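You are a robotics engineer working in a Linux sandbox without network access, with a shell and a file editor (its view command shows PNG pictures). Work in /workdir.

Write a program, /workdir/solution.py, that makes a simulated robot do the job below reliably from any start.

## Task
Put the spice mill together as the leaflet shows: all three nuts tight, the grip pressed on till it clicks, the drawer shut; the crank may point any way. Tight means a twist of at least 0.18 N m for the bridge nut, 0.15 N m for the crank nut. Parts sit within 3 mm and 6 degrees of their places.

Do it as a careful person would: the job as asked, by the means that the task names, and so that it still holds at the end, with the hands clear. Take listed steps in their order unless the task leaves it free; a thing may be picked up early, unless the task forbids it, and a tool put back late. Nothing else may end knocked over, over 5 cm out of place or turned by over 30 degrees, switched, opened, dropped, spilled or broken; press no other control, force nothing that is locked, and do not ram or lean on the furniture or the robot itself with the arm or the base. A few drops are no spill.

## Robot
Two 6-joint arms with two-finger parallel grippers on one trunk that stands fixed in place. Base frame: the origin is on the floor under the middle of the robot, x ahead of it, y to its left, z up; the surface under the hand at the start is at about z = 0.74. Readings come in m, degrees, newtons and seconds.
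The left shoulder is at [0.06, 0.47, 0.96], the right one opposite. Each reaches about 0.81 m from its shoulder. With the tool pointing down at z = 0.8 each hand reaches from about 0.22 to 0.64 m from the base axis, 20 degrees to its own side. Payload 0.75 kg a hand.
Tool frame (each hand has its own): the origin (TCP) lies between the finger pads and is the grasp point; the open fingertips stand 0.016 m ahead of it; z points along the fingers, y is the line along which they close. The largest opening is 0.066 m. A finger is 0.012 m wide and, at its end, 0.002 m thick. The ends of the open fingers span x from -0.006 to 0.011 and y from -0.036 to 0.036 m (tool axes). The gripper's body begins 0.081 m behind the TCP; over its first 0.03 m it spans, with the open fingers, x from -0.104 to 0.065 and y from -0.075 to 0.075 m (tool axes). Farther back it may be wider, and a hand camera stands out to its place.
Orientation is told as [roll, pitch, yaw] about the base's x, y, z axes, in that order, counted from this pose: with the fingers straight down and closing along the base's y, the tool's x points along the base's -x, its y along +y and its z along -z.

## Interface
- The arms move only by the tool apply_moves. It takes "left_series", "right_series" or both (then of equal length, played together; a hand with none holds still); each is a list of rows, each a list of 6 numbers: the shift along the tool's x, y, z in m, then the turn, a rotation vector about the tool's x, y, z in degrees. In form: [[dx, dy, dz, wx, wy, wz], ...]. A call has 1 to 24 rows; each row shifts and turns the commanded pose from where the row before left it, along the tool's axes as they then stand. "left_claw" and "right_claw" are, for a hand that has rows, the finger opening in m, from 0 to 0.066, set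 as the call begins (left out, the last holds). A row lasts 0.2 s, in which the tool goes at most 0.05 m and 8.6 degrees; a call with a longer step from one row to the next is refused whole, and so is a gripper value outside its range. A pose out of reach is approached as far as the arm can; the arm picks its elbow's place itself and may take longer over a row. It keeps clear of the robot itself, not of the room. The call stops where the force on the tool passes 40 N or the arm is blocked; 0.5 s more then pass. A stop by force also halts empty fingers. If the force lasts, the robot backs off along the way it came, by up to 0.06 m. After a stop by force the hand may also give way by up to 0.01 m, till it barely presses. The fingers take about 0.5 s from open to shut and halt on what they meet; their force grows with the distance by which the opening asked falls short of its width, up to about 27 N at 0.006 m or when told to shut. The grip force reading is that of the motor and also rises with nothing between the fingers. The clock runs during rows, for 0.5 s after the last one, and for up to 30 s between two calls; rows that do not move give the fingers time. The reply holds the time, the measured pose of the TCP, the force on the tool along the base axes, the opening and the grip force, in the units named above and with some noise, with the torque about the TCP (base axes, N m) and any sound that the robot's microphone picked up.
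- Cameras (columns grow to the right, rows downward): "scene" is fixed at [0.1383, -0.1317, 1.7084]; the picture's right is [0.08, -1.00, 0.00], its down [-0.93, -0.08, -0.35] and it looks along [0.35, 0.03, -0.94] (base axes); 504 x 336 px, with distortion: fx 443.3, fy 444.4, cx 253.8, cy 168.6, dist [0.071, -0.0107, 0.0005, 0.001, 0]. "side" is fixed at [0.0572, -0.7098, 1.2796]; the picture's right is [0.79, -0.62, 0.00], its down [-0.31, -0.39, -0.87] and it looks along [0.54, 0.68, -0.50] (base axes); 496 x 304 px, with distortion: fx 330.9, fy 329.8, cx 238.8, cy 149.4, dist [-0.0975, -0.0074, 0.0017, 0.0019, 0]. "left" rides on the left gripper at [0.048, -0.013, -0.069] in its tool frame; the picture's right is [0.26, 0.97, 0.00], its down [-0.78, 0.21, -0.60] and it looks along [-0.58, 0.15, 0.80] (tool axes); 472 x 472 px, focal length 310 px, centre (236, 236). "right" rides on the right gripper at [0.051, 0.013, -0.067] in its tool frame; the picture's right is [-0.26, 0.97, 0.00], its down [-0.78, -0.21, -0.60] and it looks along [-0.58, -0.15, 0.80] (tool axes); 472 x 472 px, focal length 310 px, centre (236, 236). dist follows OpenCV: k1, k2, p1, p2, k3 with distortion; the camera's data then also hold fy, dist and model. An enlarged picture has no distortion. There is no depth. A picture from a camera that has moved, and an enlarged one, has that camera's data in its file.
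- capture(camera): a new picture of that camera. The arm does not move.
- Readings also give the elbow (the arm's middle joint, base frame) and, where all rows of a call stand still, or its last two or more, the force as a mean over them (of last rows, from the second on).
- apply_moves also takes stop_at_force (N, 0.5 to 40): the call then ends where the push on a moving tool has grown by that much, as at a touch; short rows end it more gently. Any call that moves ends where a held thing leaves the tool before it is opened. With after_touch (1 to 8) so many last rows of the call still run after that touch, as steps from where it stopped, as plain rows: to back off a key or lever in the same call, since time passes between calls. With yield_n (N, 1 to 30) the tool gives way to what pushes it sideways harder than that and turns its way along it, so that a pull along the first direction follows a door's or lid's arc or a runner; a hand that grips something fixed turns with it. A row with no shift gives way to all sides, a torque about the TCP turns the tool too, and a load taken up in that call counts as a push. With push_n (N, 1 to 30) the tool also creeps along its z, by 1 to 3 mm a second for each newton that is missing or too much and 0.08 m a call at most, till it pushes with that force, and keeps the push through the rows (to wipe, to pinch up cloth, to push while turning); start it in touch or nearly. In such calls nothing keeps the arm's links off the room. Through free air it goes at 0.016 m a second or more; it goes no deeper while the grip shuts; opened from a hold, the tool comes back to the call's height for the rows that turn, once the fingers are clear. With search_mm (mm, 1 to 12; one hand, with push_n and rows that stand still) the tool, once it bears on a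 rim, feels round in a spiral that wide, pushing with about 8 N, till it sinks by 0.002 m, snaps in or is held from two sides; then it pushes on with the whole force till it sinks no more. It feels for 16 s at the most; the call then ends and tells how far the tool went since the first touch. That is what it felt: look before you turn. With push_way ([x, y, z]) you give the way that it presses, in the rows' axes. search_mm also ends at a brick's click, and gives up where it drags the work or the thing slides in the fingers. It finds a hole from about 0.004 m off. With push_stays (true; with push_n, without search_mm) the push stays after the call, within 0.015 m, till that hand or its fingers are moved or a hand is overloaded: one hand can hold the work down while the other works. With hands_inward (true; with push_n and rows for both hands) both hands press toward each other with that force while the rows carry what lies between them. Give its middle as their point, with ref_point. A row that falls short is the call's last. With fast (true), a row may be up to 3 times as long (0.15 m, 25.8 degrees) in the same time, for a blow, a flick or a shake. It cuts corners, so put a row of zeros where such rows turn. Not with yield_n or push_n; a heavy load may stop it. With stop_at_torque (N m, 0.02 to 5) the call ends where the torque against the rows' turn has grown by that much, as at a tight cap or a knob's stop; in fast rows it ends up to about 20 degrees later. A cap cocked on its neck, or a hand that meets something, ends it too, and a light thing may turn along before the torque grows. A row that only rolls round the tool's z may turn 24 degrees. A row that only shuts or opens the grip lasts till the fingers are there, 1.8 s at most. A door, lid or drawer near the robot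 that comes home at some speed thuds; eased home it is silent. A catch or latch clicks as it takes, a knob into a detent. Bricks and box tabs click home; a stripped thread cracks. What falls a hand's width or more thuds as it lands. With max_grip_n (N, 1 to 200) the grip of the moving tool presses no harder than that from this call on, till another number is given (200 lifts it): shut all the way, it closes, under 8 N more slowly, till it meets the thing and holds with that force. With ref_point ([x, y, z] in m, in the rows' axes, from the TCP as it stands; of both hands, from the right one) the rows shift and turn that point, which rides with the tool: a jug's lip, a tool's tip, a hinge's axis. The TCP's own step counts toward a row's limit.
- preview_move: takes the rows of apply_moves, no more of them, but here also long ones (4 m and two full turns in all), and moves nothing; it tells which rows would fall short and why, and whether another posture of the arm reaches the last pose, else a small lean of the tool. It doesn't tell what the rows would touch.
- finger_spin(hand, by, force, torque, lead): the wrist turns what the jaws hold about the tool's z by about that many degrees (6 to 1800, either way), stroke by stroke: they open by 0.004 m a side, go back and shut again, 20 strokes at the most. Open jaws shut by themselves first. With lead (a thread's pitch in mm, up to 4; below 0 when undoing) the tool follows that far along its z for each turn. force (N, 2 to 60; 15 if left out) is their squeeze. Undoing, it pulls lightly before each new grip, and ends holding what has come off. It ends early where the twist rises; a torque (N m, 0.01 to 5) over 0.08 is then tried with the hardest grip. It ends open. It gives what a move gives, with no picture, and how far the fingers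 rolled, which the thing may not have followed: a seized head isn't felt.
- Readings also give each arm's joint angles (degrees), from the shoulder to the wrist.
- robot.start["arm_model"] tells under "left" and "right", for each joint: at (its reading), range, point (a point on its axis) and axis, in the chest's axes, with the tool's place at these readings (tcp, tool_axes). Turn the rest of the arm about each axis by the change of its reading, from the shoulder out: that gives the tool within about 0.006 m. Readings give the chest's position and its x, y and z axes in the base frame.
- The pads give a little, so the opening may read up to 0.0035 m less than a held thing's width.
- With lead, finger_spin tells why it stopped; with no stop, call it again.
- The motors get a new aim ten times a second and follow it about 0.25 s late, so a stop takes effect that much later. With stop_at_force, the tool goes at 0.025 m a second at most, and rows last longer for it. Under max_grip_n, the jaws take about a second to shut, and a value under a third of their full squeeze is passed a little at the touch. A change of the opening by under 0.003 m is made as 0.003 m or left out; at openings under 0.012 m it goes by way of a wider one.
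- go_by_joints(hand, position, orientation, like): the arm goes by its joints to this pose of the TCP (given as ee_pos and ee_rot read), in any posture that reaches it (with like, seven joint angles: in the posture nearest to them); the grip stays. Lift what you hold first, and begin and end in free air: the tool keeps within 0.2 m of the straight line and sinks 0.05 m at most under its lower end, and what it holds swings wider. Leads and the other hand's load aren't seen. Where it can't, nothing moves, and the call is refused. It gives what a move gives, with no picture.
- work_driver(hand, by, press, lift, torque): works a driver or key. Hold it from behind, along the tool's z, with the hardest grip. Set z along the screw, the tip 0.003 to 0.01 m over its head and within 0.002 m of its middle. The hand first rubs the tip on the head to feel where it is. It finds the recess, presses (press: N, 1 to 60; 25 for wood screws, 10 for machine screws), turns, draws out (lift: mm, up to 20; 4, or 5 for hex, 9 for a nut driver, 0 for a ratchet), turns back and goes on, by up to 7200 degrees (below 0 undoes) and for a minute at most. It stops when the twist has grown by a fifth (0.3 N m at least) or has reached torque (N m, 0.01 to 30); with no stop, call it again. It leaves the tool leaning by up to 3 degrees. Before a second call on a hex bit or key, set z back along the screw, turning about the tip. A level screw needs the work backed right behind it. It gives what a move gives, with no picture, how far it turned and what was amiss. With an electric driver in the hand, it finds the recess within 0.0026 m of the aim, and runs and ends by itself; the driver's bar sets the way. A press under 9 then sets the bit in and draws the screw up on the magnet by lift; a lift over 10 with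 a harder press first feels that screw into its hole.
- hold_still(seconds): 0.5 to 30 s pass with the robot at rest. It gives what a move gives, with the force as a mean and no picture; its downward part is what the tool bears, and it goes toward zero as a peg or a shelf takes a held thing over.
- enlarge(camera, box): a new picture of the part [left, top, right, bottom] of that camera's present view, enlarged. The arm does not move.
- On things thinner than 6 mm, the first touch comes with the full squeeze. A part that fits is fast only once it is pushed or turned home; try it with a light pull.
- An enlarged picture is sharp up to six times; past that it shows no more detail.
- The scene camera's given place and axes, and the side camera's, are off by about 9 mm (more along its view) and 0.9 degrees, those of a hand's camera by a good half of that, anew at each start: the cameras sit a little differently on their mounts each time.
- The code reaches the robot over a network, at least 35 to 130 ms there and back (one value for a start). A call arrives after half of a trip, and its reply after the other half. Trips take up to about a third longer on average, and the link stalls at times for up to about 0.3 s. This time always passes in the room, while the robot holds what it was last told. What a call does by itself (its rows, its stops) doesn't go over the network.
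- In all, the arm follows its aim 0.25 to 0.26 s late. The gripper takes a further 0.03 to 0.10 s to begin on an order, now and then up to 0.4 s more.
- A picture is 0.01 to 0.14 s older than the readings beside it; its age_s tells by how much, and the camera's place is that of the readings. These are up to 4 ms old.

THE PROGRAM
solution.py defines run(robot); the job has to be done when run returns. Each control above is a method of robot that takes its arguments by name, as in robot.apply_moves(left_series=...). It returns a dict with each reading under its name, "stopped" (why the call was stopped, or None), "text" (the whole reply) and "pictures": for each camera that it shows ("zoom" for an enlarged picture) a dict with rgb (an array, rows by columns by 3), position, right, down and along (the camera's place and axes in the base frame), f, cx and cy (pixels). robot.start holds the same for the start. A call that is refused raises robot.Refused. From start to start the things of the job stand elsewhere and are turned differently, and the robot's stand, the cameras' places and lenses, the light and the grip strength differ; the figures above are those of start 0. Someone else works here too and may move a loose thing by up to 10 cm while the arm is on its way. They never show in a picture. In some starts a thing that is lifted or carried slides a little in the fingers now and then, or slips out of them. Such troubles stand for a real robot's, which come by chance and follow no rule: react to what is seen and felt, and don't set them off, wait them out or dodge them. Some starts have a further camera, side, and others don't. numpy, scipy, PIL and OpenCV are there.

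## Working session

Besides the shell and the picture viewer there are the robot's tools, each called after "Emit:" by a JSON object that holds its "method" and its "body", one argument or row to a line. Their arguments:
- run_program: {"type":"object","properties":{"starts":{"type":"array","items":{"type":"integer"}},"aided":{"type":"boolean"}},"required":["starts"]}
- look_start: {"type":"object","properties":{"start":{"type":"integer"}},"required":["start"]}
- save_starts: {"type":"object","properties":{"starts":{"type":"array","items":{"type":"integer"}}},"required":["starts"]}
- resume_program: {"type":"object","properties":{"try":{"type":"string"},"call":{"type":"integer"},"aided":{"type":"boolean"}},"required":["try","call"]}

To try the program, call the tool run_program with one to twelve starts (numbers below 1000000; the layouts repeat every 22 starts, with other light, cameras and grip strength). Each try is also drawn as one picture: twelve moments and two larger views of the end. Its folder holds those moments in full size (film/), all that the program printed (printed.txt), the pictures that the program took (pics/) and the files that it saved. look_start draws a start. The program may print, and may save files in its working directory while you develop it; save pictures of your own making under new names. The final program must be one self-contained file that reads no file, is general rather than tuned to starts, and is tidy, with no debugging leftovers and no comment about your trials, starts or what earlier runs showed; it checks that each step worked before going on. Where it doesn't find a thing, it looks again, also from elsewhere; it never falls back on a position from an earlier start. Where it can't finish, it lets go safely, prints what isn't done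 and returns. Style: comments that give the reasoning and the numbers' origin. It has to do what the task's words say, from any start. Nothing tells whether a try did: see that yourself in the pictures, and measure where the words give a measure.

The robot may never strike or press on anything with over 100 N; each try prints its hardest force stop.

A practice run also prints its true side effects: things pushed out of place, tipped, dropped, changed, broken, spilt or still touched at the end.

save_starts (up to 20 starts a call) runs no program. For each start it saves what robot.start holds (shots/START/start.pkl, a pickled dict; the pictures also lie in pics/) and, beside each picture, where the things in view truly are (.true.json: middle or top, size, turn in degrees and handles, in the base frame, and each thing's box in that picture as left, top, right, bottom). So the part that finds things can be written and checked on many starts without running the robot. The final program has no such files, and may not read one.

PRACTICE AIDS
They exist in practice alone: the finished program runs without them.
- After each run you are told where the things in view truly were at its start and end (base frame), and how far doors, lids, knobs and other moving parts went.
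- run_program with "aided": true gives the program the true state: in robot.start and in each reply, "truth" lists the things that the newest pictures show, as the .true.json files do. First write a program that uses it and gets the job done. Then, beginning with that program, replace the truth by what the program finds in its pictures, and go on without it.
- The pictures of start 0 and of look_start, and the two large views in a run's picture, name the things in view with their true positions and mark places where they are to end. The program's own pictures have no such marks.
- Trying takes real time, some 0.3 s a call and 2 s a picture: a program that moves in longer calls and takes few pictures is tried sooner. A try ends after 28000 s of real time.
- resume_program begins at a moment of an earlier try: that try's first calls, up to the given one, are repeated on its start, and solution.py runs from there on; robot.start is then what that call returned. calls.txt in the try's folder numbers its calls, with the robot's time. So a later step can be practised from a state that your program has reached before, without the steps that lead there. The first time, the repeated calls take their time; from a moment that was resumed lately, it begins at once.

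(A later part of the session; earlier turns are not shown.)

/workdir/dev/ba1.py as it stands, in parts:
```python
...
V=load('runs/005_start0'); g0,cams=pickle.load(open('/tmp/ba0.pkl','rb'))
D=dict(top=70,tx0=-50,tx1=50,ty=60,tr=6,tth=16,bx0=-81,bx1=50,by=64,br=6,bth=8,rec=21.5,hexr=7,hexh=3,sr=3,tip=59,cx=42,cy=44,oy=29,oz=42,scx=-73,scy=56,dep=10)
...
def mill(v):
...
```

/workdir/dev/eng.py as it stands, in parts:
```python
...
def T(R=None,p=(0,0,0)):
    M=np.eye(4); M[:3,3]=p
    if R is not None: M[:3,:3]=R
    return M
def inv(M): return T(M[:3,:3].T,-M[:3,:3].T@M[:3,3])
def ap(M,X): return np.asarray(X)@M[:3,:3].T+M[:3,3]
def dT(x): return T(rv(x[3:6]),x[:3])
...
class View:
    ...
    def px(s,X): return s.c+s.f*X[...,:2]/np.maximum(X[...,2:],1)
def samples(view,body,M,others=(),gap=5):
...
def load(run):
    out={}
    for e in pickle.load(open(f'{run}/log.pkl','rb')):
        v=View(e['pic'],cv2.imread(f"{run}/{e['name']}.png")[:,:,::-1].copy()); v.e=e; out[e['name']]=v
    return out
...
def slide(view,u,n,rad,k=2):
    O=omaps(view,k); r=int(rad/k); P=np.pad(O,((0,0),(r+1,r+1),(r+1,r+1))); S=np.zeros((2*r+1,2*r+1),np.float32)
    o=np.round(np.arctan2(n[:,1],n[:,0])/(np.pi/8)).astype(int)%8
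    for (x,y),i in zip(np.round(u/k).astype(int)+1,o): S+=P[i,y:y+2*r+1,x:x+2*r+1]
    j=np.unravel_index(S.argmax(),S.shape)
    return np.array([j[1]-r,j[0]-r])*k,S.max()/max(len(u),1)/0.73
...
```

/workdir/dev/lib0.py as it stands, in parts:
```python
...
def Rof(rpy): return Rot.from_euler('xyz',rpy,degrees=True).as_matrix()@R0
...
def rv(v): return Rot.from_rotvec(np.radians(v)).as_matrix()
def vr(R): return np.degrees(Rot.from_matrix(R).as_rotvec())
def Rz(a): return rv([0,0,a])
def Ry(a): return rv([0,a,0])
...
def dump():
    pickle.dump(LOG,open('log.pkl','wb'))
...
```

View /tmp/m.png

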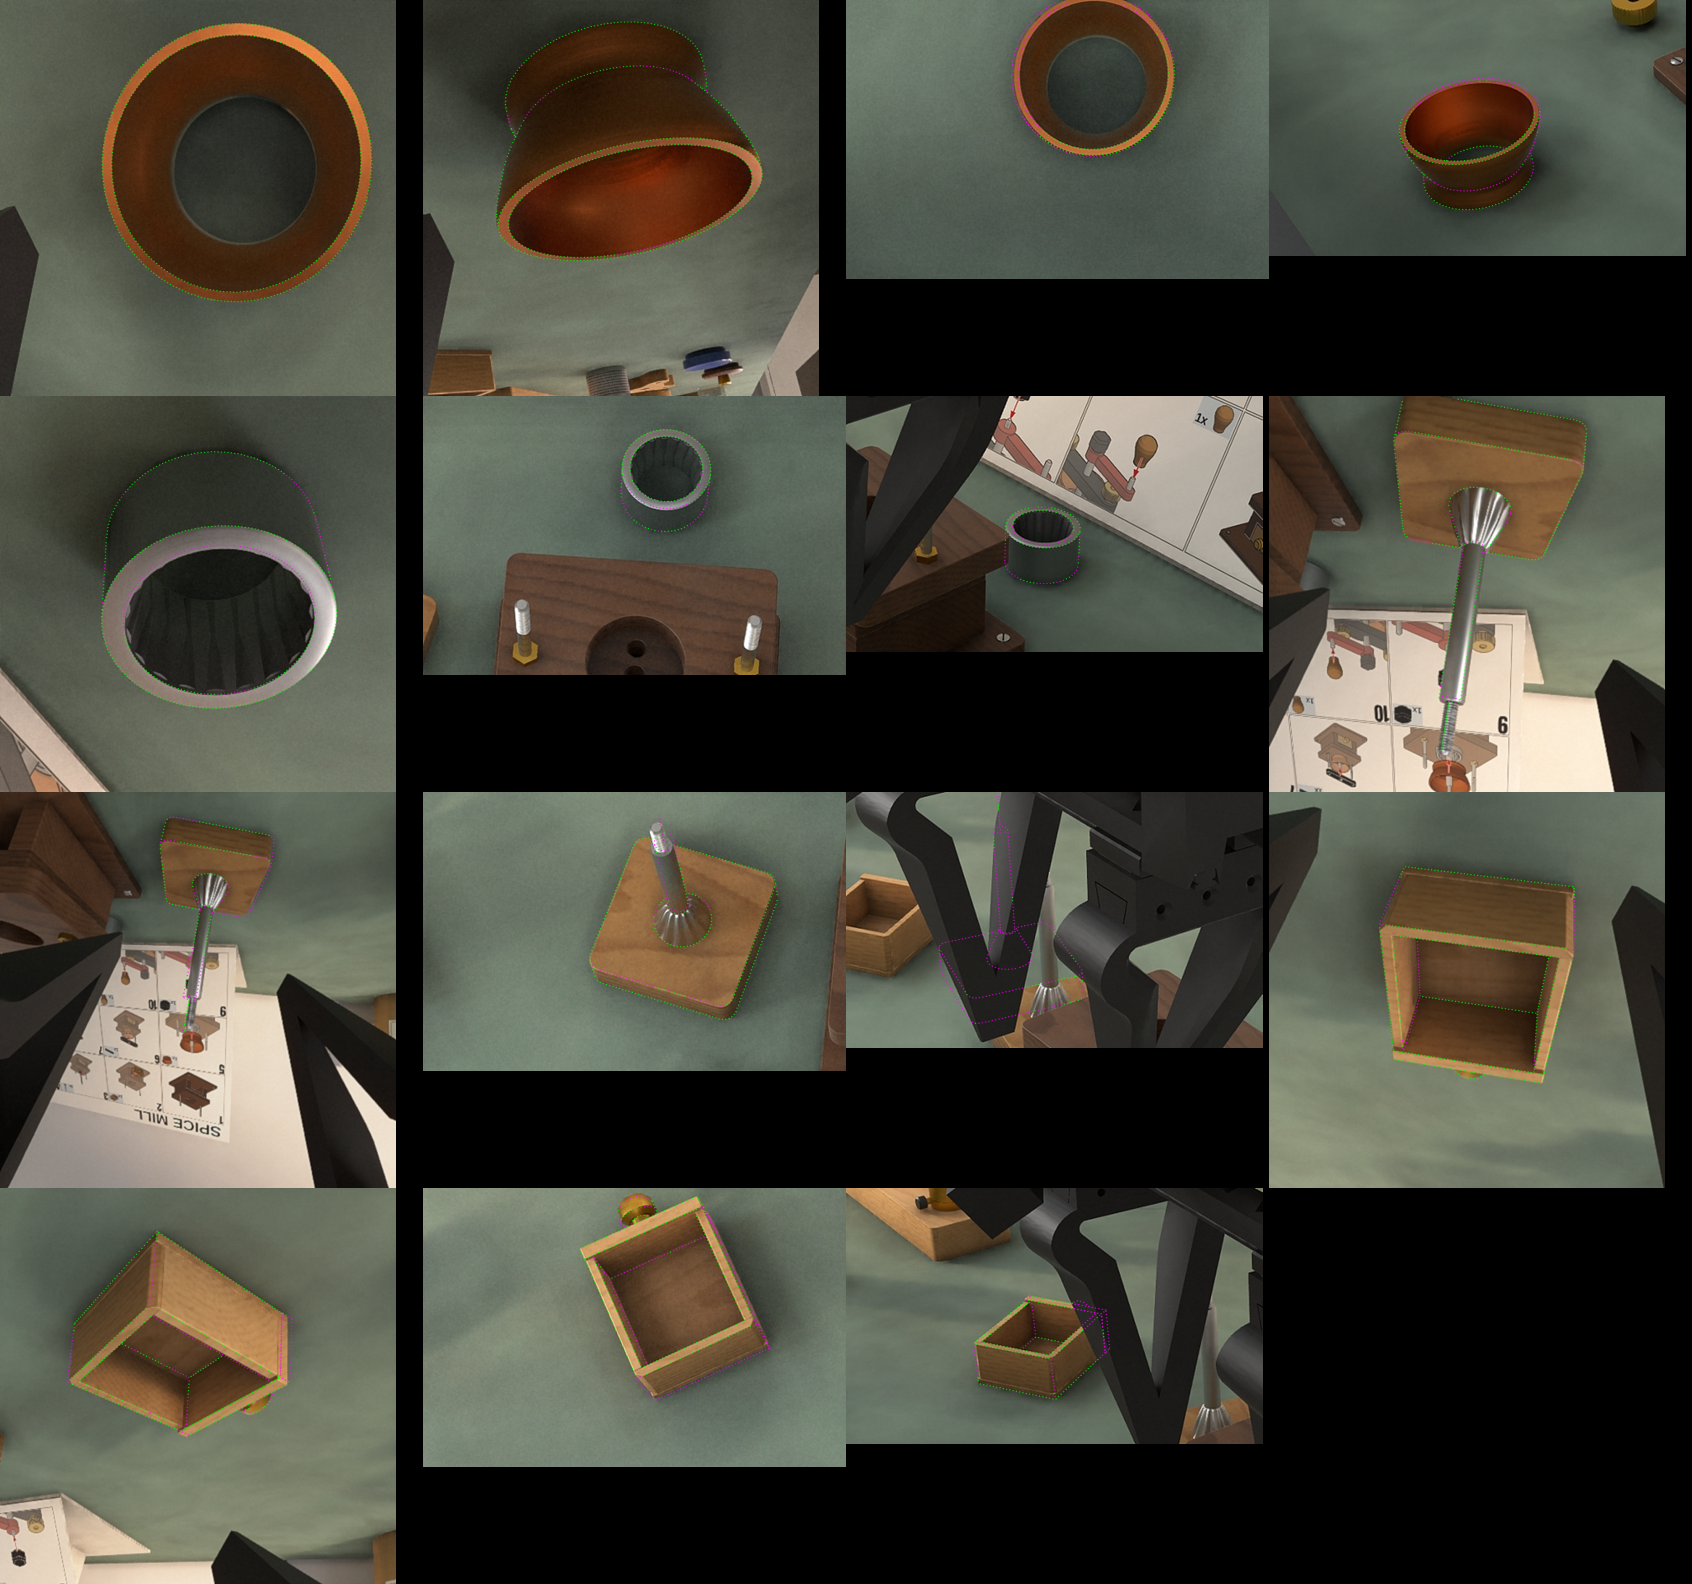

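```bash
cd /workdir; cat > dev/millpos.py <<'E'
import sys; sys.path.insert(0,'/workdir/dev')
from ba1 import *
import json,glob
D.update(top=73.5,tx0=-48,tx1=48,tth=16,bx0=-84,bx1=56,by=66,bth=7.5,hexr=6.1,hexh=4,tip=56,cy=46,oy=30,oz=42,scx=-72)
b=mill(tuple(D.values())); ims=[]; out={}
for i in range(20):
    s=pickle.load(open(f'shots/{i}/start.pkl','rb'))
    th={}
    for f in glob.glob(f'shots/{i}/pics/*.true.json'):
        for t in json.load(open(f))['things']: th[(t['name'],tuple(t['centre']))]=t
    best=None
    for cam in ('scene','side'):
        p=s['pictures'][cam]; Kc=np.array([[p['f'],0,p['cx']],[0,p['fy'],p['cy']],[0,0,1]]); K2=Kc.copy(); K2[1,1]=p['f']
        v=View(p,cv2.undistort(p['rgb'],Kc,p['dist'],None,K2))
        for yaw in range(-60,61,6):
            M=inv(v.T)@T(Rz(yaw),[520,0,740]); E,t,n=samples(v,b,M,(),3); P=ap(M,b.V[E[:,0]])
            d,sc=slide(v,v.px(ap(M,b.V[E[:,0]]*(1-t)+b.V[E[:,1]]*t)),n,70,1)
            u=v.px(M[:3,3])+d; r=v.T[:3,:3]@np.r_[(u-v.c)/v.f,1]; X=v.T[:3,3]+r*(740-v.T[2,3])/r[2]
            if best is None or sc>best[0]: best=(sc,cam,yaw,X,v)
    sc,cam,yaw,X,v=best
    am=s['arm_model']; sh={k:np.array(am[k]['point'][1])*1e3+np.array(s['chest position'])*1e3 for k in am}
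    print(i,round(float(sc),2),cam,yaw,X[:2].round(),'shoulders',sh['left'].round(),sh['right'].round(),'dist',[round(np.linalg.norm((X-sh[k])[:2])) for k in ('left','right')], 'parts worst',sorted([(round(min(np.linalg.norm((np.array(t['centre'])*1e3-sh[k])[:2]) for k in sh)),t['name']) for t in th.values() if t['name'] not in('leaflet','spindle block')])[-2:])
E
python3 dev/millpos.py
```

```text
0 0.59 scene 0 [ 514. -140.] shoulders [ 60. 470. 960.] [  60. -470.  960.] dist [760, 561] parts worst [(638, 'burr spindle'), (643, 'ring burr')]
1 0.5 scene 0 [498.  31.] shoulders [ 60. 470. 960.] [  60. -470.  960.] dist [620, 666] parts worst [(595, 'copper hopper'), (677, 'crank grip')]
2 0.65 scene 0 [587. -81.] shoulders [ 60. 470. 960.] [  60. -470.  960.] dist [762, 656] parts worst [(679, 'bridge nut'), (700, 'burr spindle')]
3 0.57 scene 0 [ 572. -126.] shoulders [ 60. 470. 960.] [  60. -470.  960.] dist [786, 617] parts worst [(565, 'mill bridge'), (634, 'burr spindle')]
4 0.62 scene 0 [604. -27.] shoulders [ 60. 470. 960.] [  60. -470.  960.] dist [737, 702] parts worst [(638, 'mill bridge'), (723, 'burr spindle')]
5 0.5 scene 0 [516.  31.] shoulders [ 60. 470. 960.] [  60. -470.  960.] dist [633, 677] parts worst [(644, 'burr spindle'), (707, 'crank grip')]
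6 0.48 side -6 [437.  26.] shoulders [ 60. 470. 960.] [  60. -470.  960.] dist [582, 623] parts worst [(598, 'bridge nut'), (605, 'ring burr')]
7 0.46 side 0 [541.  32.] shoulders [ 60. 470. 960.] [  60. -470.  960.] dist [651, 695] parts worst [(540, 'mill crank'), (610, 'ring burr')]
8 0.55 scene 0 [598.  -9.] shoulders [ 60. 470. 960.] [  60. -470.  960.] dist [720, 708] parts worst [(568, 'crank grip'), (622, 'burr spindle')]
9 0.34 side 0 [540.  98.] shoulders [ 60. 470. 960.] [  60. -470.  960.] dist [607, 743] parts worst [(529, 'mill crank'), (592, 'crank nut')]
10 0.63 scene 0 [588. -18.] shoulders [ 60. 470. 960.] [  60. -470.  960.] dist [719, 695] parts worst [(648, 'mill bridge'), (691, 'burr spindle')]
11 0.63 scene 0 [539. -85.] shoulders [ 60. 470. 960.] [  60. -470.  960.] dist [733, 615] parts worst [(607, 'copper hopper'), (610, 'burr spindle')]
12 0.63 scene 0 [543.  45.] shoulders [ 60. 470. 960.] [  60. -470.  960.] dist [643, 706] parts worst [(664, 'crank nut'), (727, 'crank grip')]
13 0.39 side 6 [ 562. -111.] shoulders [ 60. 470. 960.] [  60. -470.  960.] dist [768, 617] parts worst [(579, 'mill bridge'), (693, 'burr spindle')]
14 0.64 scene 0 [480.  95.] shoulders [ 60. 470. 960.] [  60. -470.  960.] dist [564, 704] parts worst [(610, 'mill bridge'), (731, 'crank grip')]
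15 0.61 scene 0 [586.   4.] shoulders [ 60. 470. 960.] [  60. -470.  960.] dist [703, 708] parts worst [(613, 'crank nut'), (647, 'burr spindle')]
16 0.6 scene 0 [524.  27.] shoulders [ 60. 470. 960.] [  60. -470.  960.] dist [641, 680] parts worst [(623, 'mill bridge'), (675, 'crank grip')]
17 0.6 scene 0 [496.  92.] shoulders [ 60. 470. 960.] [  60. -470.  960.] dist [577, 711] parts worst [(549, 'bridge nut'), (607, 'mill bridge')]
18 0.51 scene 0 [600. -19.] shoulders [ 60. 470. 960.] [  60. -470.  960.] dist [729, 704] parts worst [(597, 'crank grip'), (600, 'copper hopper')]
19 0.36 side -6 [423.  48.] shoulders [ 60. 470. 960.] [  60. -470.  960.] dist [556, 632] parts worst [(526, 'burr spindle'), (581, 'bridge nut')]
```

```bash
cd /workdir; cat > dev/millpos.py <<'E'
import sys; sys.path.insert(0,'/workdir/dev')
from ba1 import *
import json,glob
from scipy.optimize import least_squares
D.update(top=73.5,tx0=-48,tx1=48,tth=16,bx0=-84,bx1=56,by=66,bth=7.5,hexr=6.1,hexh=4,tip=56,cy=46,oy=30,oz=42,scx=-72)
b=mill(tuple(D.values())); ims=[]; out={}
for i in range(20):
    s=pickle.load(open(f'shots/{i}/start.pkl','rb'))
    th={}
    for f in glob.glob(f'shots/{i}/pics/*.true.json'):
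        for t in json.load(open(f))['things']: th[(t['name'],tuple(t['centre']))]=t
    best=None
    for cam in ('scene','side'):
        p=s['pictures'][cam]; Kc=np.array([[p['f'],0,p['cx']],[0,p['fy'],p['cy']],[0,0,1]]); K2=Kc.copy(); K2[1,1]=p['f']
        v=View(p,cv2.undistort(p['rgb'],Kc,p['dist'],None,K2))
        tt=[t for t in json.load(open(f'shots/{i}/pics/000_{cam}.true.json'))['things'] if t['name'] not in ('leaflet','burr spindle')]
        if len(tt)<4: continue
        U=cv2.undistortPoints(np.array([[(t['box'][0]+t['box'][2])/2,(t['box'][1]+t['box'][3])/2] for t in tt])[:,None],Kc,p['dist'],P=K2)[:,0]-0.5
        X=np.array([t['centre'] for t in tt])*1e3
        r=least_squares(lambda x:np.r_[(v.px(ap(inv(v.T@dT(x)),X))-U).ravel()/0.7,x[:3]/9,x[3:]/0.9],np.zeros(6),loss='soft_l1'); v.T=v.T@dT(r.x)
        for yaw in range(-12,13,4):
            X=[520,0,740]
            for it in range(2):
                M=inv(v.T)@T(Rz(yaw),X); E,t,n=samples(v,b,M,(),3)
                d,sc=slide(v,v.px(ap(M,b.V[E[:,0]]*(1-t)+b.V[E[:,1]]*t)),n,70,1)
                u=v.px(M[:3,3])+d; r=v.T[:3,:3]@np.r_[(u-v.c)/v.f,1]; X=v.T[:3,3]+r*(740-v.T[2,3])/r[2]
            if best is None or sc>best[0]: best=(sc,cam,yaw,X,v)
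    sc,cam,yaw,X,v=best
    sh={'L':np.array([60,470,960]),'R':np.array([60,-470,960])}
    dd=lambda c:'%d/%d'%tuple(np.linalg.norm((np.array(c)-sh[k])[:2]) for k in 'LR')
    out[i]=dict(mill=(X[0],X[1],yaw),things=list(th.values()))
    print(i,round(float(sc),2),yaw,X[:2].round(),dd(X),'|',' '.join(t['name'].split()[-1][:4]+':'+dd(np.array(t['centre'])*1e3) for k,t in sorted(th.items()) if t['name'] not in('leaflet','spindle block')))
pickle.dump(out,open('dev/layouts.pkl','wb'))
E
python3 dev/millpos.py
```

```text
0 0.67 0 [ 485. -120.] 727/550 | nut:597/589 nut:924/575 spin:637/660 hopp:591/457 grip:900/432 nut:742/355 brid:859/462 cran:834/314 burr:808/642 draw:513/784
1 0.53 0 [483.  29.] 611/654 | nut:620/501 nut:809/417 spin:523/766 hopp:595/953 grip:676/694 nut:599/461 brid:624/381 cran:698/569 burr:437/667 draw:361/758Traceback (most recent call last):
  File "/workdir/dev/millpos.py", line 18, in <module>
    U=cv2.undistortPoints(np.array([[(t['box'][0]+t['box'][2])/2,(t['box'][1]+t['box'][3])/2] for t in tt])[:,None],Kc,p['dist'],P=K2)[:,0]-0.5
                                      ~^^^^^^^
KeyError: 'box'
```

```bash
cd /workdir; sed -i "s/if t\['name'\] not in ('leaflet','burr spindle')\]/if t['name'] not in ('leaflet','burr spindle') and 'box' in t]/" dev/millpos.py; python3 dev/millpos.py
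```

```text
0 0.67 0 [ 485. -120.] 727/550 | nut:597/589 nut:924/575 spin:637/660 hopp:591/457 grip:900/432 nut:742/355 brid:859/462 cran:834/314 burr:808/642 draw:513/784
1 0.53 0 [483.  29.] 611/654 | nut:620/501 nut:809/417 spin:523/766 hopp:595/953 grip:676/694 nut:599/461 brid:624/381 cran:698/569 burr:437/667 draw:361/758
2 0.68 0 [585. -70.] 753/660 | nut:667/514 nut:878/679 spin:700/815 hopp:511/881 grip:796/493 nut:630/591 brid:987/534 cran:944/392 burr:570/624 draw:502/704
3 0.61 0 [ 585. -122.] 790/630 | nut:1021/460 nut:950/503 spin:633/648 hopp:485/639 grip:899/358 nut:947/559 brid:882/565 cran:729/418 burr:634/527 draw:509/895
4 0.64 0 [585. -19.] 717/691 | nut:902/456 nut:929/522 spin:722/874 hopp:527/874 grip:690/476 nut:802/445 brid:884/638 cran:528/731 burr:439/939 draw:791/551
5 0.51 0 [538.  29.] 650/690 | nut:457/669 nut:846/504 spin:643/817 hopp:402/839 grip:898/707 nut:795/409 brid:781/541 cran:527/611 burr:296/853 draw:599/520
6 0.56 0 [436.  28.] 580/623 | nut:484/700 nut:683/598 spin:582/749 hopp:280/935 grip:497/489 nut:722/542 brid:632/372 cran:796/340 burr:605/866 draw:336/818
7 0.52 0 [536.  27.] 650/687 | nut:623/458 nut:813/527 spin:500/761 hopp:374/876 grip:778/385 nut:670/419 brid:477/636 cran:707/539 burr:609/876 draw:378/740
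8 0.58 0 [586. -19.] 718/692 | nut:733/462 nut:878/380 spin:621/831 hopp:531/904 grip:669/567 nut:810/477 brid:843/565 cran:555/737 burr:447/798 draw:495/660
9 0.52 0 [537.  80.] 615/728 | nut:579/449 nut:673/524 spin:479/866 hopp:424/965 grip:503/544 nut:710/591 brid:724/402 cran:787/528 burr:326/754 draw:466/645
10 0.68 0 [586. -20.] 718/692 | nut:598/504 nut:828/550 spin:690/806 hopp:438/900 grip:759/361 nut:739/549 brid:924/647 cran:850/433 burr:631/570 draw:489/722
11 0.62 4 [537. -69.] 719/623 | nut:477/572 nut:756/386 spin:609/678 hopp:606/871 grip:652/535 nut:845/580 brid:974/391 cran:664/439 burr:573/569 draw:437/791
12 0.66 0 [534.  29.] 647/688 | nut:800/434 nut:972/544 spin:487/839 hopp:286/872 grip:727/752 nut:896/663 brid:643/528 cran:493/740 burr:403/683 draw:475/564
13 0.43 0 [ 537. -123.] 760/589 | nut:986/391 nut:830/509 spin:693/787 hopp:444/874 grip:868/446 nut:926/551 brid:579/596 cran:1076/557 burr:531/794 draw:660/442
14 0.64 0 [485.  79.] 577/694 | nut:755/439 nut:827/477 spin:432/860 hopp:408/997 grip:730/743 nut:717/344 brid:792/610 cran:466/553 burr:604/903 draw:315/807
15 0.64 0 [587. -20.] 719/693 | nut:801/493 nut:857/527 spin:646/826 hopp:523/951 grip:931/589 nut:852/613 brid:889/352 cran:482/812 burr:431/729 draw:524/659
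16 0.61 0 [532.  31.] 644/688 | nut:439/656 nut:749/551 spin:614/895 hopp:373/845 grip:852/674 nut:914/542 brid:795/622 cran:877/471 burr:451/773 draw:661/495
17 0.71 0 [488.  78.] 580/695 | nut:640/438 nut:669/548 spin:418/810 hopp:269/957 grip:848/432 nut:831/308 brid:831/607 cran:557/446 burr:546/536 draw:287/869
18 0.53 0 [583. -16.] 714/692 | nut:863/306 nut:807/357 spin:560/742 hopp:600/961 grip:597/640 nut:682/441 brid:893/465 cran:720/513 burr:411/762 draw:464/651
19 0.52 0 [438.  31.] 579/627 | nut:863/233 nut:710/580 spin:525/801 hopp:490/928 grip:961/475 nut:668/434 brid:799/274 cran:766/472 burr:332/946 draw:445/588
```

```bash
cd /workdir
cat > dev/kin.py <<'E'
import numpy as np, pickle
from lib0 import rv,vr,Rz,Ry,Rx,Rof,rpy_of
from eng import T,inv,ap,dT
from PIL import Image
SH={'left':np.array([60,470,960.]),'right':np.array([60,-470,960.])}
SG={'left':np.array([-1,1,1,-1,1,-1]),'right':np.ones(6)}
LO=np.array([-175,-104,2,-175,-105,-175]); HI=np.array([175,70,178,175,126,175])
def fk(q,name):
    R=Rz(q[0])@Ry(q[1]); p=SH[name]+R@[60,0,300]; R=R@Ry(q[2]); p=p+R@[0,0,300]; R=R@Rz(q[3])@Ry(q[4])@Rz(q[5])
    return T(R,p+R@[0,0,200])
def ik(M,name):
    w=M[:3,3]-200*M[:3,2]-SH[name]; q1=np.degrees(np.arctan2(w[1],w[0])); r=np.hypot(w[0],w[1]); d=np.linalg.norm(w); a=np.hypot(60,300)
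    c=(d*d-a*a-300**2)/(2*a*300)
    if abs(c)>1: return None
    e=np.arccos(c); b=np.degrees(np.arctan2(60,300))
    q2=np.degrees(np.arctan2(r,w[2])-np.arctan2(300*np.sin(e),a+300*np.cos(e)))-b; q3=np.degrees(e)+b
    W=(Rz(q1)@Ry(q2+q3)).T@M[:3,:3]
    return np.array([q1,q2,q3,*np.degrees([np.arctan2(W[1,2],W[0,2]),np.arccos(W[2,2]),np.arctan2(W[2,1],-W[2,0])])])
LOG=[]
def dump(): pickle.dump(LOG,open('log.pkl','wb'))
class Hand:
    def __init__(s,robot,name):
        s.robot,s.name=robot,name; s.take(robot.start); s.C=s.M.copy()
    def take(s,r):
        n=s.name; s.last=r; s.M=T(Rof(r[n+'_ee_rot']),np.array(r[n+'_ee_pos'])*1e3); s.f=np.array(r[n+'_ft_force']); s.w=r[n+'_gripper_width']*1e3
        s.qr=np.array(r[n+'_joint angles'])[[0,1,3,4,5,6]]*SG[n]; s.q=ik(s.M,n)
    def play(s,poses,claw=None,**k):
        for i in range(0,len(poses),24):
            rows=[]
            for P in poses[i:i+24]:
                D=inv(s.C)@P; rows.append([float(x) for x in (*D[:3,3]/1e3,*vr(D[:3,:3]))]); s.C=P
            a={s.name+'_series':rows}
            if claw is not None: a[s.name+'_claw']=claw/1e3
            r=s.robot.apply_moves(**a,**k); s.take(r)
            odd={k:v for k,v in r.items() if not k.startswith(('left_','right_','chest')) and k not in('t','text','pictures','truth') and v and 'allow' not in k}
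            if odd: print('   !',odd)
            if r['stopped']: s.C=s.M.copy(); break
        return r
    def line(s,P,step=30,turn=8):
        w=vr(s.C[:3,:3].T@P[:3,:3]); d=P[:3,3]-s.C[:3,3]; n=max(1,int(np.ceil(max(np.linalg.norm(d)/step,np.linalg.norm(w)/turn))))
        return [T(s.C[:3,:3]@rv(w*t),s.C[:3,3]+d*t) for t in np.arange(1,n+1)/n]
    def go(s,P,claw=None,**k): return s.play(s.line(P),claw,**k)
    def goq(s,q):
        q0=ik(s.C,s.name); n=int(np.ceil(max(np.abs(q-q0).sum()/7,1))); return s.play([fk(q0+(q-q0)*t,s.name) for t in np.arange(1,n+1)/n])
def pic(robot,cam,name,box=None,hand=None):
    r=robot.capture(camera=cam) if box is None else robot.enlarge(camera=cam,box=[int(b) for b in box])
    p=list(r['pictures'].values())[0]
    Image.fromarray(p['rgb']).save(name+'.png')
    LOG.append(dict(name=name,cam=cam,box=box,pic={k:v for k,v in p.items() if k!='rgb'},truth=r.get('truth'),hand=None if hand is None else dict(M=hand.M,C=hand.C,q=hand.q,qr=hand.qr,w=hand.w)))
    return p
def lean(p,az,tilt): return T(Rz(az)@Ry(180-tilt),p)
E
cat > solution.py <<'E'
import sys; sys.path.insert(0,'/workdir/dev')
from kin import *
np.set_printoptions(precision=2,suppress=True,linewidth=200)
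def run(robot):
    h=Hand(robot,'right'); print(h.q,h.qr)
    h.go(lean([520,-80,950],40,30)); q0=ik(h.C,'right'); print(q0,h.q,h.qr)
    for j in range(6):
        for d in (2,1.5,1,0.5,0,-0.5,-1,-1.5,-2,-1,0,1,0):
            q=q0.copy(); q[j]+=d; h.play([fk(q,'right')]); print(j,d,h.q-q0,h.f)
    for t in range(5):
        h.take(robot.hold_still(seconds=2)); print('hold',h.q-q0)
E
```

```text
(no output)
```

Emit:
{"method": "run_program", "body": {
  "starts": [4],
  "aided": true
}}

```text
start 4: the program ran to its end; ended at 75 s after 84 calls; force stops 0; side effects: none; picture: runs/007_start4/film.png
truly, at the start (base frame, m): spice drawer middle [0.524, -0.171, 0.756], turned 22.0 degrees; burr spindle middle [0.697, 0.129, 0.805], turned -90.0 degrees; ring burr middle [0.487, 0.367, 0.753], turned -27.0 degrees; copper hopper middle [0.543, 0.259, 0.757], turned -71.0 degrees; mill bridge middle [0.638, -0.199, 0.747], turned -85.0 degrees; mill crank middle [0.469, 0.136, 0.752], turned 64.0 degrees; bridge nut middle [0.492, -0.322, 0.748], turned 177.0 degrees; bridge nut middle [0.559, -0.314, 0.748], turned 114.0 degrees; crank nut middle [0.44, -0.237, 0.749], turned 49.0 degrees; crank grip middle [0.397, -0.133, 0.752], turned 170.0 degrees; spindle block middle [0.697, 0.129, 0.749], turned -90.0 degrees
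truly, at the end (base frame, m): spice drawer middle [0.524, -0.171, 0.756], turned 22.0 degrees; burr spindle middle [0.697, 0.129, 0.805], turned -90.0 degrees; ring burr middle [0.487, 0.367, 0.753], turned -27.0 degrees; copper hopper middle [0.543, 0.259, 0.757], turned -71.0 degrees; mill bridge middle [0.638, -0.199, 0.747], turned -85.0 degrees; mill crank middle [0.469, 0.136, 0.752], turned 64.0 degrees; bridge nut middle [0.492, -0.322, 0.748], turned 177.0 degrees; bridge nut middle [0.559, -0.314, 0.748], turned 114.0 degrees; crank nut middle [0.44, -0.237, 0.749], turned 49.0 degrees; crank grip middle [0.397, -0.133, 0.752], turned 170.0 degrees; spindle block middle [0.697, 0.129, 0.749], turned -90.0 degrees; leaflet middle [0.859, 0.004, 0.873], turned -88.0 degrees
.83  0.5  -0.07] [ 0.4  1.4 -0.7]
3 1.5 [-0.01  0.77 -0.21  1.77  0.51 -0.12] [-1.   0.  -1.3]
3 1 [ 0.02  0.75 -0.21  1.07  0.54  0.02] [-0.9 -1.2 -0.1]
3 0.5 [ 0.04  0.74 -0.19  0.32  0.44  0.09] [-0.6  0.2 -0.7]
3 0 [-0.    0.74 -0.23  0.34  0.48 -0.14] [-0.7 -0.5 -1.2]
3 -0.5 [ 0.03  0.72 -0.22 -0.35  0.5  -0.01] [-0.8  0.  -1.9]
3 -1 [ 0.03  0.74 -0.35 -1.02  0.61  0.08] [ 0.7  1.4 -0.2]
3 -1.5 [ 0.    0.75 -0.39 -0.93  0.64 -0.09] [ 0.4 -0.5 -0.5]
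3 -2 [-0.03  0.76 -0.38 -1.79  0.61 -0.16] [-0.6 -1.5 -0.7]
3 -1 [-0.02  0.74 -0.37 -1.12  0.52 -0.24] [-1.5  0.3 -0.1]
3 0 [-0.04  0.69 -0.29 -0.44  0.3  -0.  ] [1.8 2.1 0.3]
3 1 [ 0.02  0.71 -0.31  1.    0.39 -0.2 ] [ 0.1  0.  -0.4]
3 0 [-0.03  0.67 -0.29  0.56  0.42 -0.4 ] [ 0.1 -1.3 -1.4]
4 2 [-0.02  0.71 -0.44  0.02  2.13 -0.38] [ 0.3  0.4 -0.8]
4 1.5 [-0.02  0.72 -0.41 -0.04  1.79 -0.08] [ 2.2  1.7 -0.3]
4 1 [-0.02  0.71 -0.38  0.09  1.57 -0.17] [ 0.   0.1 -0.7]
4 0.5 [-0.02  0.72 -0.44  0.22  0.92 -0.25] [1.1 1.3 0.9]
4 0 [-0.03  0.66 -0.32  0.16  0.75 -0.31] [-0.9 -1.1 -0.5]
4 -0.5 [-0.05  0.61 -0.3   0.37  0.19 -0.37] [0.5 1.2 0.1]
4 -1 [-0.03  0.63 -0.17  0.16 -0.56 -0.31] [1.2 0.8 0.5]
4 -1.5 [-0.05  0.62 -0.05  0.44 -1.37 -0.51] [ 2.5  3.  -0.1]
4 -2 [-0.03  0.64 -0.1   0.22 -1.34 -0.43] [-0.6 -0.6  0.4]
4 -1 [-0.02  0.7  -0.2  -0.41 -1.29  0.43] [2.  2.4 0.7]
4 0 [-0.01  0.65  0.1  -0.26 -0.35 -0.01] [ 2.1  2.5 -0.1]
4 1 [-0.02  0.59  0.24 -0.04  0.87 -0.07] [1.3 0.5 0. ]
4 0 [ 0.02  0.59  0.17 -0.    0.24  0.02] [ 1.2  1.6 -0.4]
5 2 [-0.03  0.59  0.19 -0.01  0.01  1.47] [ 1.1  1.3 -0.3]
5 1.5 [-0.03  0.58  0.18 -0.01  0.03  1.47] [1.3 1.3 0. ]
5 1 [-0.03  0.58  0.16 -0.02  0.06  0.95] [-1.  -0.2 -0.4]
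5 0.5 [-0.04  0.59  0.11  0.04  0.1   0.47] [-1.4 -1.4 -1. ]
5 0 [-0.03  0.53  0.18  0.02 -0.01 -0.03] [ 1.1  1.2 -0.2]
5 -0.5 [-0.02  0.52  0.19  0.01 -0.11 -0.37] [1.1 0.8 1. ]
5 -1 [-0.04  0.62 -0.2   0.15  0.57 -1.  ] [-1.4 -1.5  0.2]
5 -1.5 [-0.03  0.56 -0.08 -0.    0.4  -1.42] [-0.5  0.   0.1]
5 -2 [-0.02  0.58 -0.14 -0.02  0.44 -1.93] [-0.5 -0.6  0.8]
5 -1 [-0.01  0.6  -0.19 -0.08  0.48 -1.44] [-0.4  0.4  0.5]
5 0 [-0.03  0.54 -0.08  0.15  0.13 -0.65] [2.  1.4 0.5]
5 1 [-0.01  0.58 -0.19 -0.11  0.41  0.76] [-0.2 -0.9 -0.2]
5 0 [-0.06  0.54 -0.1   0.04  0.06  0.1 ] [1.8 1.7 0.9]
hold [-0.06  0.51 -0.05  0.04  0.04  0.1 ]
hold [-0.07  0.5  -0.02  0.05  0.03  0.08]
hold [-0.07  0.47  0.03  0.05  0.01  0.08]
hold [-0.05  0.47  0.03 -0.03  0.01  0.24]
hold [-0.06  0.45  0.04 -0.02  0.01  0.23]
```

```bash
cd /workdir; cat $(ls -d runs/* | tail -1)/printed.txt
```

```text
[40.37  6.39 91.62  0.   82.77 40.17] [40.3  6.5 91.6  0.  82.7 40.1]
[40.35 31.82 69.73 -0.23 48.45  0.46] [40.38 31.19 70.55 -0.12 48.75  0.41] [40.4 31.3 70.4 -0.2 48.8  0.4]
0 2 [ 1.97 -0.29  0.33  0.15  0.26 -0.13] [-3.  -1.5  0. ]
0 1.5 [ 1.73 -0.17  0.11 -0.15  0.26 -0.05] [-2.  -1.6  1.3]
0 1 [ 0.95 -0.24  0.26  0.43  0.29 -0.5 ] [-2.9 -1.4  0.6]
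0 0.5 [ 0.5  -0.23  0.29  0.07  0.04 -0.3 ] [-1.6 -2.4  0.4]
0 0 [ 0.14 -0.09 -0.04  0.04  0.43 -0.42] [-2.3 -3.   0.7]
0 -0.5 [-0.34 -0.16  0.04  0.09  0.02 -0.19] [-0.6  0.4  0.8]
0 -1 [-0.93 -0.07 -0.08  0.16  0.26 -0.31] [-2.2 -1.6  0.8]
0 -1.5 [-1.4  -0.12  0.04  0.13  0.28 -0.43] [-2.8 -2.2 -1. ]
0 -2 [-1.86 -0.15  0.09  0.37  0.07 -0.39] [-0.5 -0.6  0.8]
0 -1 [-0.94  0.07 -0.36 -0.17  0.49  0.16] [-2.4 -2.2 -0.5]
0 0 [ 0.05  0.04 -0.3  -0.22  0.57  0.27] [-2.  -1.8 -0.3]
0 1 [ 0.82  0.1  -0.42  0.26  0.32 -0.16] [-0.1  0.8  0.5]
0 0 [ 0.24  0.16 -0.62 -0.02  0.86  0.05] [-1.7 -2.1 -1.1]
1 2 [ 0.21  1.69 -0.5   0.01  0.61  0.01] [ 1.  -0.1  1.2]
1 1.5 [ 0.24  1.66 -0.11 -0.15  0.15  0.14] [1.5 1.2 0.5]
1 1 [ 0.19  1.72 -0.29 -0.04  0.77 -0.07] [-0.9 -0.8 -1.1]
1 0.5 [ 0.04  1.67 -0.22  0.18  0.45 -0.35] [ 2.7  1.5 -1. ]
1 0 [ 0.02  1.55 -0.22  0.2   0.37 -0.2 ] [ 3.1  2.4 -0.5]
1 -0.5 [ 0.01  1.31 -0.23  0.34  0.52 -0.3 ] [ 1.3  0.8 -0.8]
1 -1 [-0.    0.89 -0.33  0.07  0.54 -0.31] [ 1.8  0.9 -1.3]
1 -1.5 [ 0.02  0.08 -0.4   0.12  0.52 -0.24] [ 2.3  1.9 -0.2]
1 -2 [-0.02 -0.16 -0.39  0.41  0.55 -0.47] [ 1.8  1.6 -0.9]
1 -1 [ 0.02 -0.17 -0.03 -0.08 -0.   -0.01] [ 0.8  1.9 -0.7]
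1 0 [ 0.   -0.2   0.03 -0.07 -0.04 -0.04] [-0.4 -0.7 -0.3]
1 1 [-0.04  0.91 -0.1  -0.1   0.08 -0.14] [-1.9 -1.7  0.1]
1 0 [-0.09  0.96 -0.36  0.27  0.4  -0.34] [-0.7 -0.9 -0.5]
2 2 [-0.12  0.95  0.81  0.35  0.64 -0.5 ] [1.9 2.5 1.3]
2 1.5 [-0.12  0.92  0.97  0.27  0.81 -0.54] [-0.4 -0.8 -0.6]
2 1 [-0.12  0.95  0.58  0.01  0.86 -0.37] [ 0.5  0.3 -1. ]
2 0.5 [-0.14  0.98  0.03  0.24  0.89 -0.28] [ 0.1 -1.  -0.5]
2 0 [-0.11  0.89 -0.06  0.02  0.67 -0.2 ] [-0.8 -0.4 -1.2]
2 -0.5 [-0.08  0.88 -0.28  0.13  0.2  -0.07] [1.7 1.8 0.8]
2 -1 [-0.12  0.82 -0.44 -0.12  0.03 -0.11] [ 1.1  1.  -0.6]
2 -1.5 [-0.09  0.79 -0.86 -0.14  0.27 -0.08] [ 2.4  1.3 -1.2]
2 -2 [-0.11  0.77 -1.58 -0.06  0.41 -0.06] [-0.4  0.5 -1.3]
2 -1 [-0.1   0.82 -1.39 -0.2   0.27  0.04] [ 1.   0.4 -0.3]
2 0 [ 0.    0.77 -0.37 -0.2   0.11  0.22] [ 1.5  1.9 -0.8]
2 1 [ 0.03  0.86  0.48 -0.34  0.06  0.35] [2.8 1.8 0.4]
2 0 [ 0.01  0.82  0.04 -0.13  0.24  0.27] [-0.4 -0.3 -1.1]
3 2 [-0.01  0.79 -0.21  1.83  0.5  -0.07] [ 0.4  1.4 -0.7]
3 1.5 [-0.01  0.77 -0.21  1.77  0.51 -0.12] [-1.   0.  -1.3]
3 1 [ 0.02  0.75 -0.21  1.07  0.54  0.02] [-0.9 -1.2 -0.1]
3 0.5 [ 0.04  0.74 -0.19  0.32  0.44  0.09] [-0.6  0.2 -0.7]
3 0 [-0.    0.74 -0.23  0.34  0.48 -0.14] [-0.7 -0.5 -1.2]
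3 -0.5 [ 0.03  0.72 -0.22 -0.35  0.5  -0.01] [-0.8  0.  -1.9]
3 -1 [ 0.03  0.74 -0.35 -1.02  0.61  0.08] [ 0.7  1.4 -0.2]
3 -1.5 [ 0.    0.75 -0.39 -0.93  0.64 -0.09] [ 0.4 -0.5 -0.5]
3 -2 [-0.03  0.76 -0.38 -1.79  0.61 -0.16] [-0.6 -1.5 -0.7]
3 -1 [-0.02  0.74 -0.37 -1.12  0.52 -0.24] [-1.5  0.3 -0.1]
3 0 [-0.04  0.69 -0.29 -0.44  0.3  -0.  ] [1.8 2.1 0.3]
3 1 [ 0.02  0.71 -0.31  1.    0.39 -0.2 ] [ 0.1  0.  -0.4]
3 0 [-0.03  0.67 -0.29  0.56  0.42 -0.4 ] [ 0.1 -1.3 -1.4]
4 2 [-0.02  0.71 -0.44  0.02  2.13 -0.38] [ 0.3  0.4 -0.8]
4 1.5 [-0.02  0.72 -0.41 -0.04  1.79 -0.08] [ 2.2  1.7 -0.3]
4 1 [-0.02  0.71 -0.38  0.09  1.57 -0.17] [ 0.   0.1 -0.7]
4 0.5 [-0.02  0.72 -0.44  0.22  0.92 -0.25] [1.1 1.3 0.9]
4 0 [-0.03  0.66 -0.32  0.16  0.75 -0.31] [-0.9 -1.1 -0.5]
4 -0.5 [-0.05  0.61 -0.3   0.37  0.19 -0.37] [0.5 1.2 0.1]
4 -1 [-0.03  0.63 -0.17  0.16 -0.56 -0.31] [1.2 0.8 0.5]
4 -1.5 [-0.05  0.62 -0.05  0.44 -1.37 -0.51] [ 2.5  3.  -0.1]
4 -2 [-0.03  0.64 -0.1   0.22 -1.34 -0.43] [-0.6 -0.6  0.4]
4 -1 [-0.02  0.7  -0.2  -0.41 -1.29  0.43] [2.  2.4 0.7]
4 0 [-0.01  0.65  0.1  -0.26 -0.35 -0.01] [ 2.1  2.5 -0.1]
4 1 [-0.02  0.59  0.24 -0.04  0.87 -0.07] [1.3 0.5 0. ]
4 0 [ 0.02  0.59  0.17 -0.    0.24  0.02] [ 1.2  1.6 -0.4]
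5 2 [-0.03  0.59  0.19 -0.01  0.01  1.47] [ 1.1  1.3 -0.3]
5 1.5 [-0.03  0.58  0.18 -0.01  0.03  1.47] [1.3 1.3 0. ]
5 1 [-0.03  0.58  0.16 -0.02  0.06  0.95] [-1.  -0.2 -0.4]
5 0.5 [-0.04  0.59  0.11  0.04  0.1   0.47] [-1.4 -1.4 -1. ]
5 0 [-0.03  0.53  0.18  0.02 -0.01 -0.03] [ 1.1  1.2 -0.2]
5 -0.5 [-0.02  0.52  0.19  0.01 -0.11 -0.37] [1.1 0.8 1. ]
5 -1 [-0.04  0.62 -0.2   0.15  0.57 -1.  ] [-1.4 -1.5  0.2]
5 -1.5 [-0.03  0.56 -0.08 -0.    0.4  -1.42] [-0.5  0.   0.1]
5 -2 [-0.02  0.58 -0.14 -0.02  0.44 -1.93] [-0.5 -0.6  0.8]
5 -1 [-0.01  0.6  -0.19 -0.08  0.48 -1.44] [-0.4  0.4  0.5]
5 0 [-0.03  0.54 -0.08  0.15  0.13 -0.65] [2.  1.4 0.5]
5 1 [-0.01  0.58 -0.19 -0.11  0.41  0.76] [-0.2 -0.9 -0.2]
5 0 [-0.06  0.54 -0.1   0.04  0.06  0.1 ] [1.8 1.7 0.9]
hold [-0.06  0.51 -0.05  0.04  0.04  0.1 ]
hold [-0.07  0.5  -0.02  0.05  0.03  0.08]
hold [-0.07  0.47  0.03  0.05  0.01  0.08]
hold [-0.05  0.47  0.03 -0.03  0.01  0.24]
hold [-0.06  0.45  0.04 -0.02  0.01  0.23]
```

```bash
cd /workdir
cat > solution.py <<'E'
import sys; sys.path.insert(0,'/workdir/dev')
from kin import *
np.set_printoptions(precision=2,suppress=True,linewidth=200)
LAY=pickle.load(open('/workdir/dev/layouts.pkl','rb'))
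def run(robot):
    c=[t['centre'] for t in robot.start['truth'] if t['name']=='ring burr'][0]
    lay=[l for l in LAY.values() if any(t['name']=='ring burr' and np.allclose(t['centre'],c,atol=0.003) for t in l['things'])][0]
    mill=np.array([*lay['mill'][:2],810]); rng=np.random.default_rng(int(c[0]*1000))
    H={n:Hand(robot,n) for n in('left','right')}
    park={'left':lean([330,470,1000],0,0),'right':lean([330,-470,1000],0,0)}
    for n,h in H.items(): h.go(park[n])
    for n,h in H.items():
        p=pic(robot,n,f'{n}_x',hand=h); CT=inv(h.M)@T(np.array([p['right'],p['down'],p['along']]).T,p['position']*1e3); print(CT)
        h.go(lean([330,SH[n][1]*0.6,900],0,0))
        for w in (66,45,26,10,0):
            h.play([h.C],claw=w); pic(robot,n,f'{n}_f{w}',hand=h)
        h.play([h.C],claw=66)
        k=0
        while k<22:
            base=np.degrees(np.arctan2(*(mill-SH[n])[1::-1])); az=base+rng.uniform(-70,70); el=rng.uniform(20,75); d=rng.uniform(150,380)
            cam=mill-d*(Rz(az)@[np.cos(np.radians(el)),0,-np.sin(np.radians(el))])
            R=Rz(az+rng.uniform(-8,8))@Ry(180-(90-el-rng.uniform(18,32)))@Rz(rng.uniform(-15,15)); P=T(R,cam-R@CT[:3,3]); q=ik(P,n)
            if q is None or (q<LO+5).any() or (q>HI-5).any() or q[2]<22 or q[4]<20 or P[2,3]<900 or P[0,3]>mill[0] or P[0,3]<230: continue
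            q0=ik(h.C,n); low=min(fk(q0+(q-q0)*t,n)[2,3] for t in np.linspace(0,1,20))
            if low<890: continue
            h.goq(q); p=pic(robot,n,f'{n}_v{k:02d}',hand=h)
            X=inv(h.M@CT)@np.r_[mill,1]; u=236+310*X[:2]/X[2]; half=np.clip(310*115/X[2],40,236); u=np.clip(u,half,472-half)
            if half<200: pic(robot,n,f'{n}_v{k:02d}',[u[0]-half,u[1]-half,u[0]+half,u[1]+half],h); LOG.pop(-2)
            k+=1
        h.goq(ik(park[n],n))
    dump()
E
```

```text
(no output)
```

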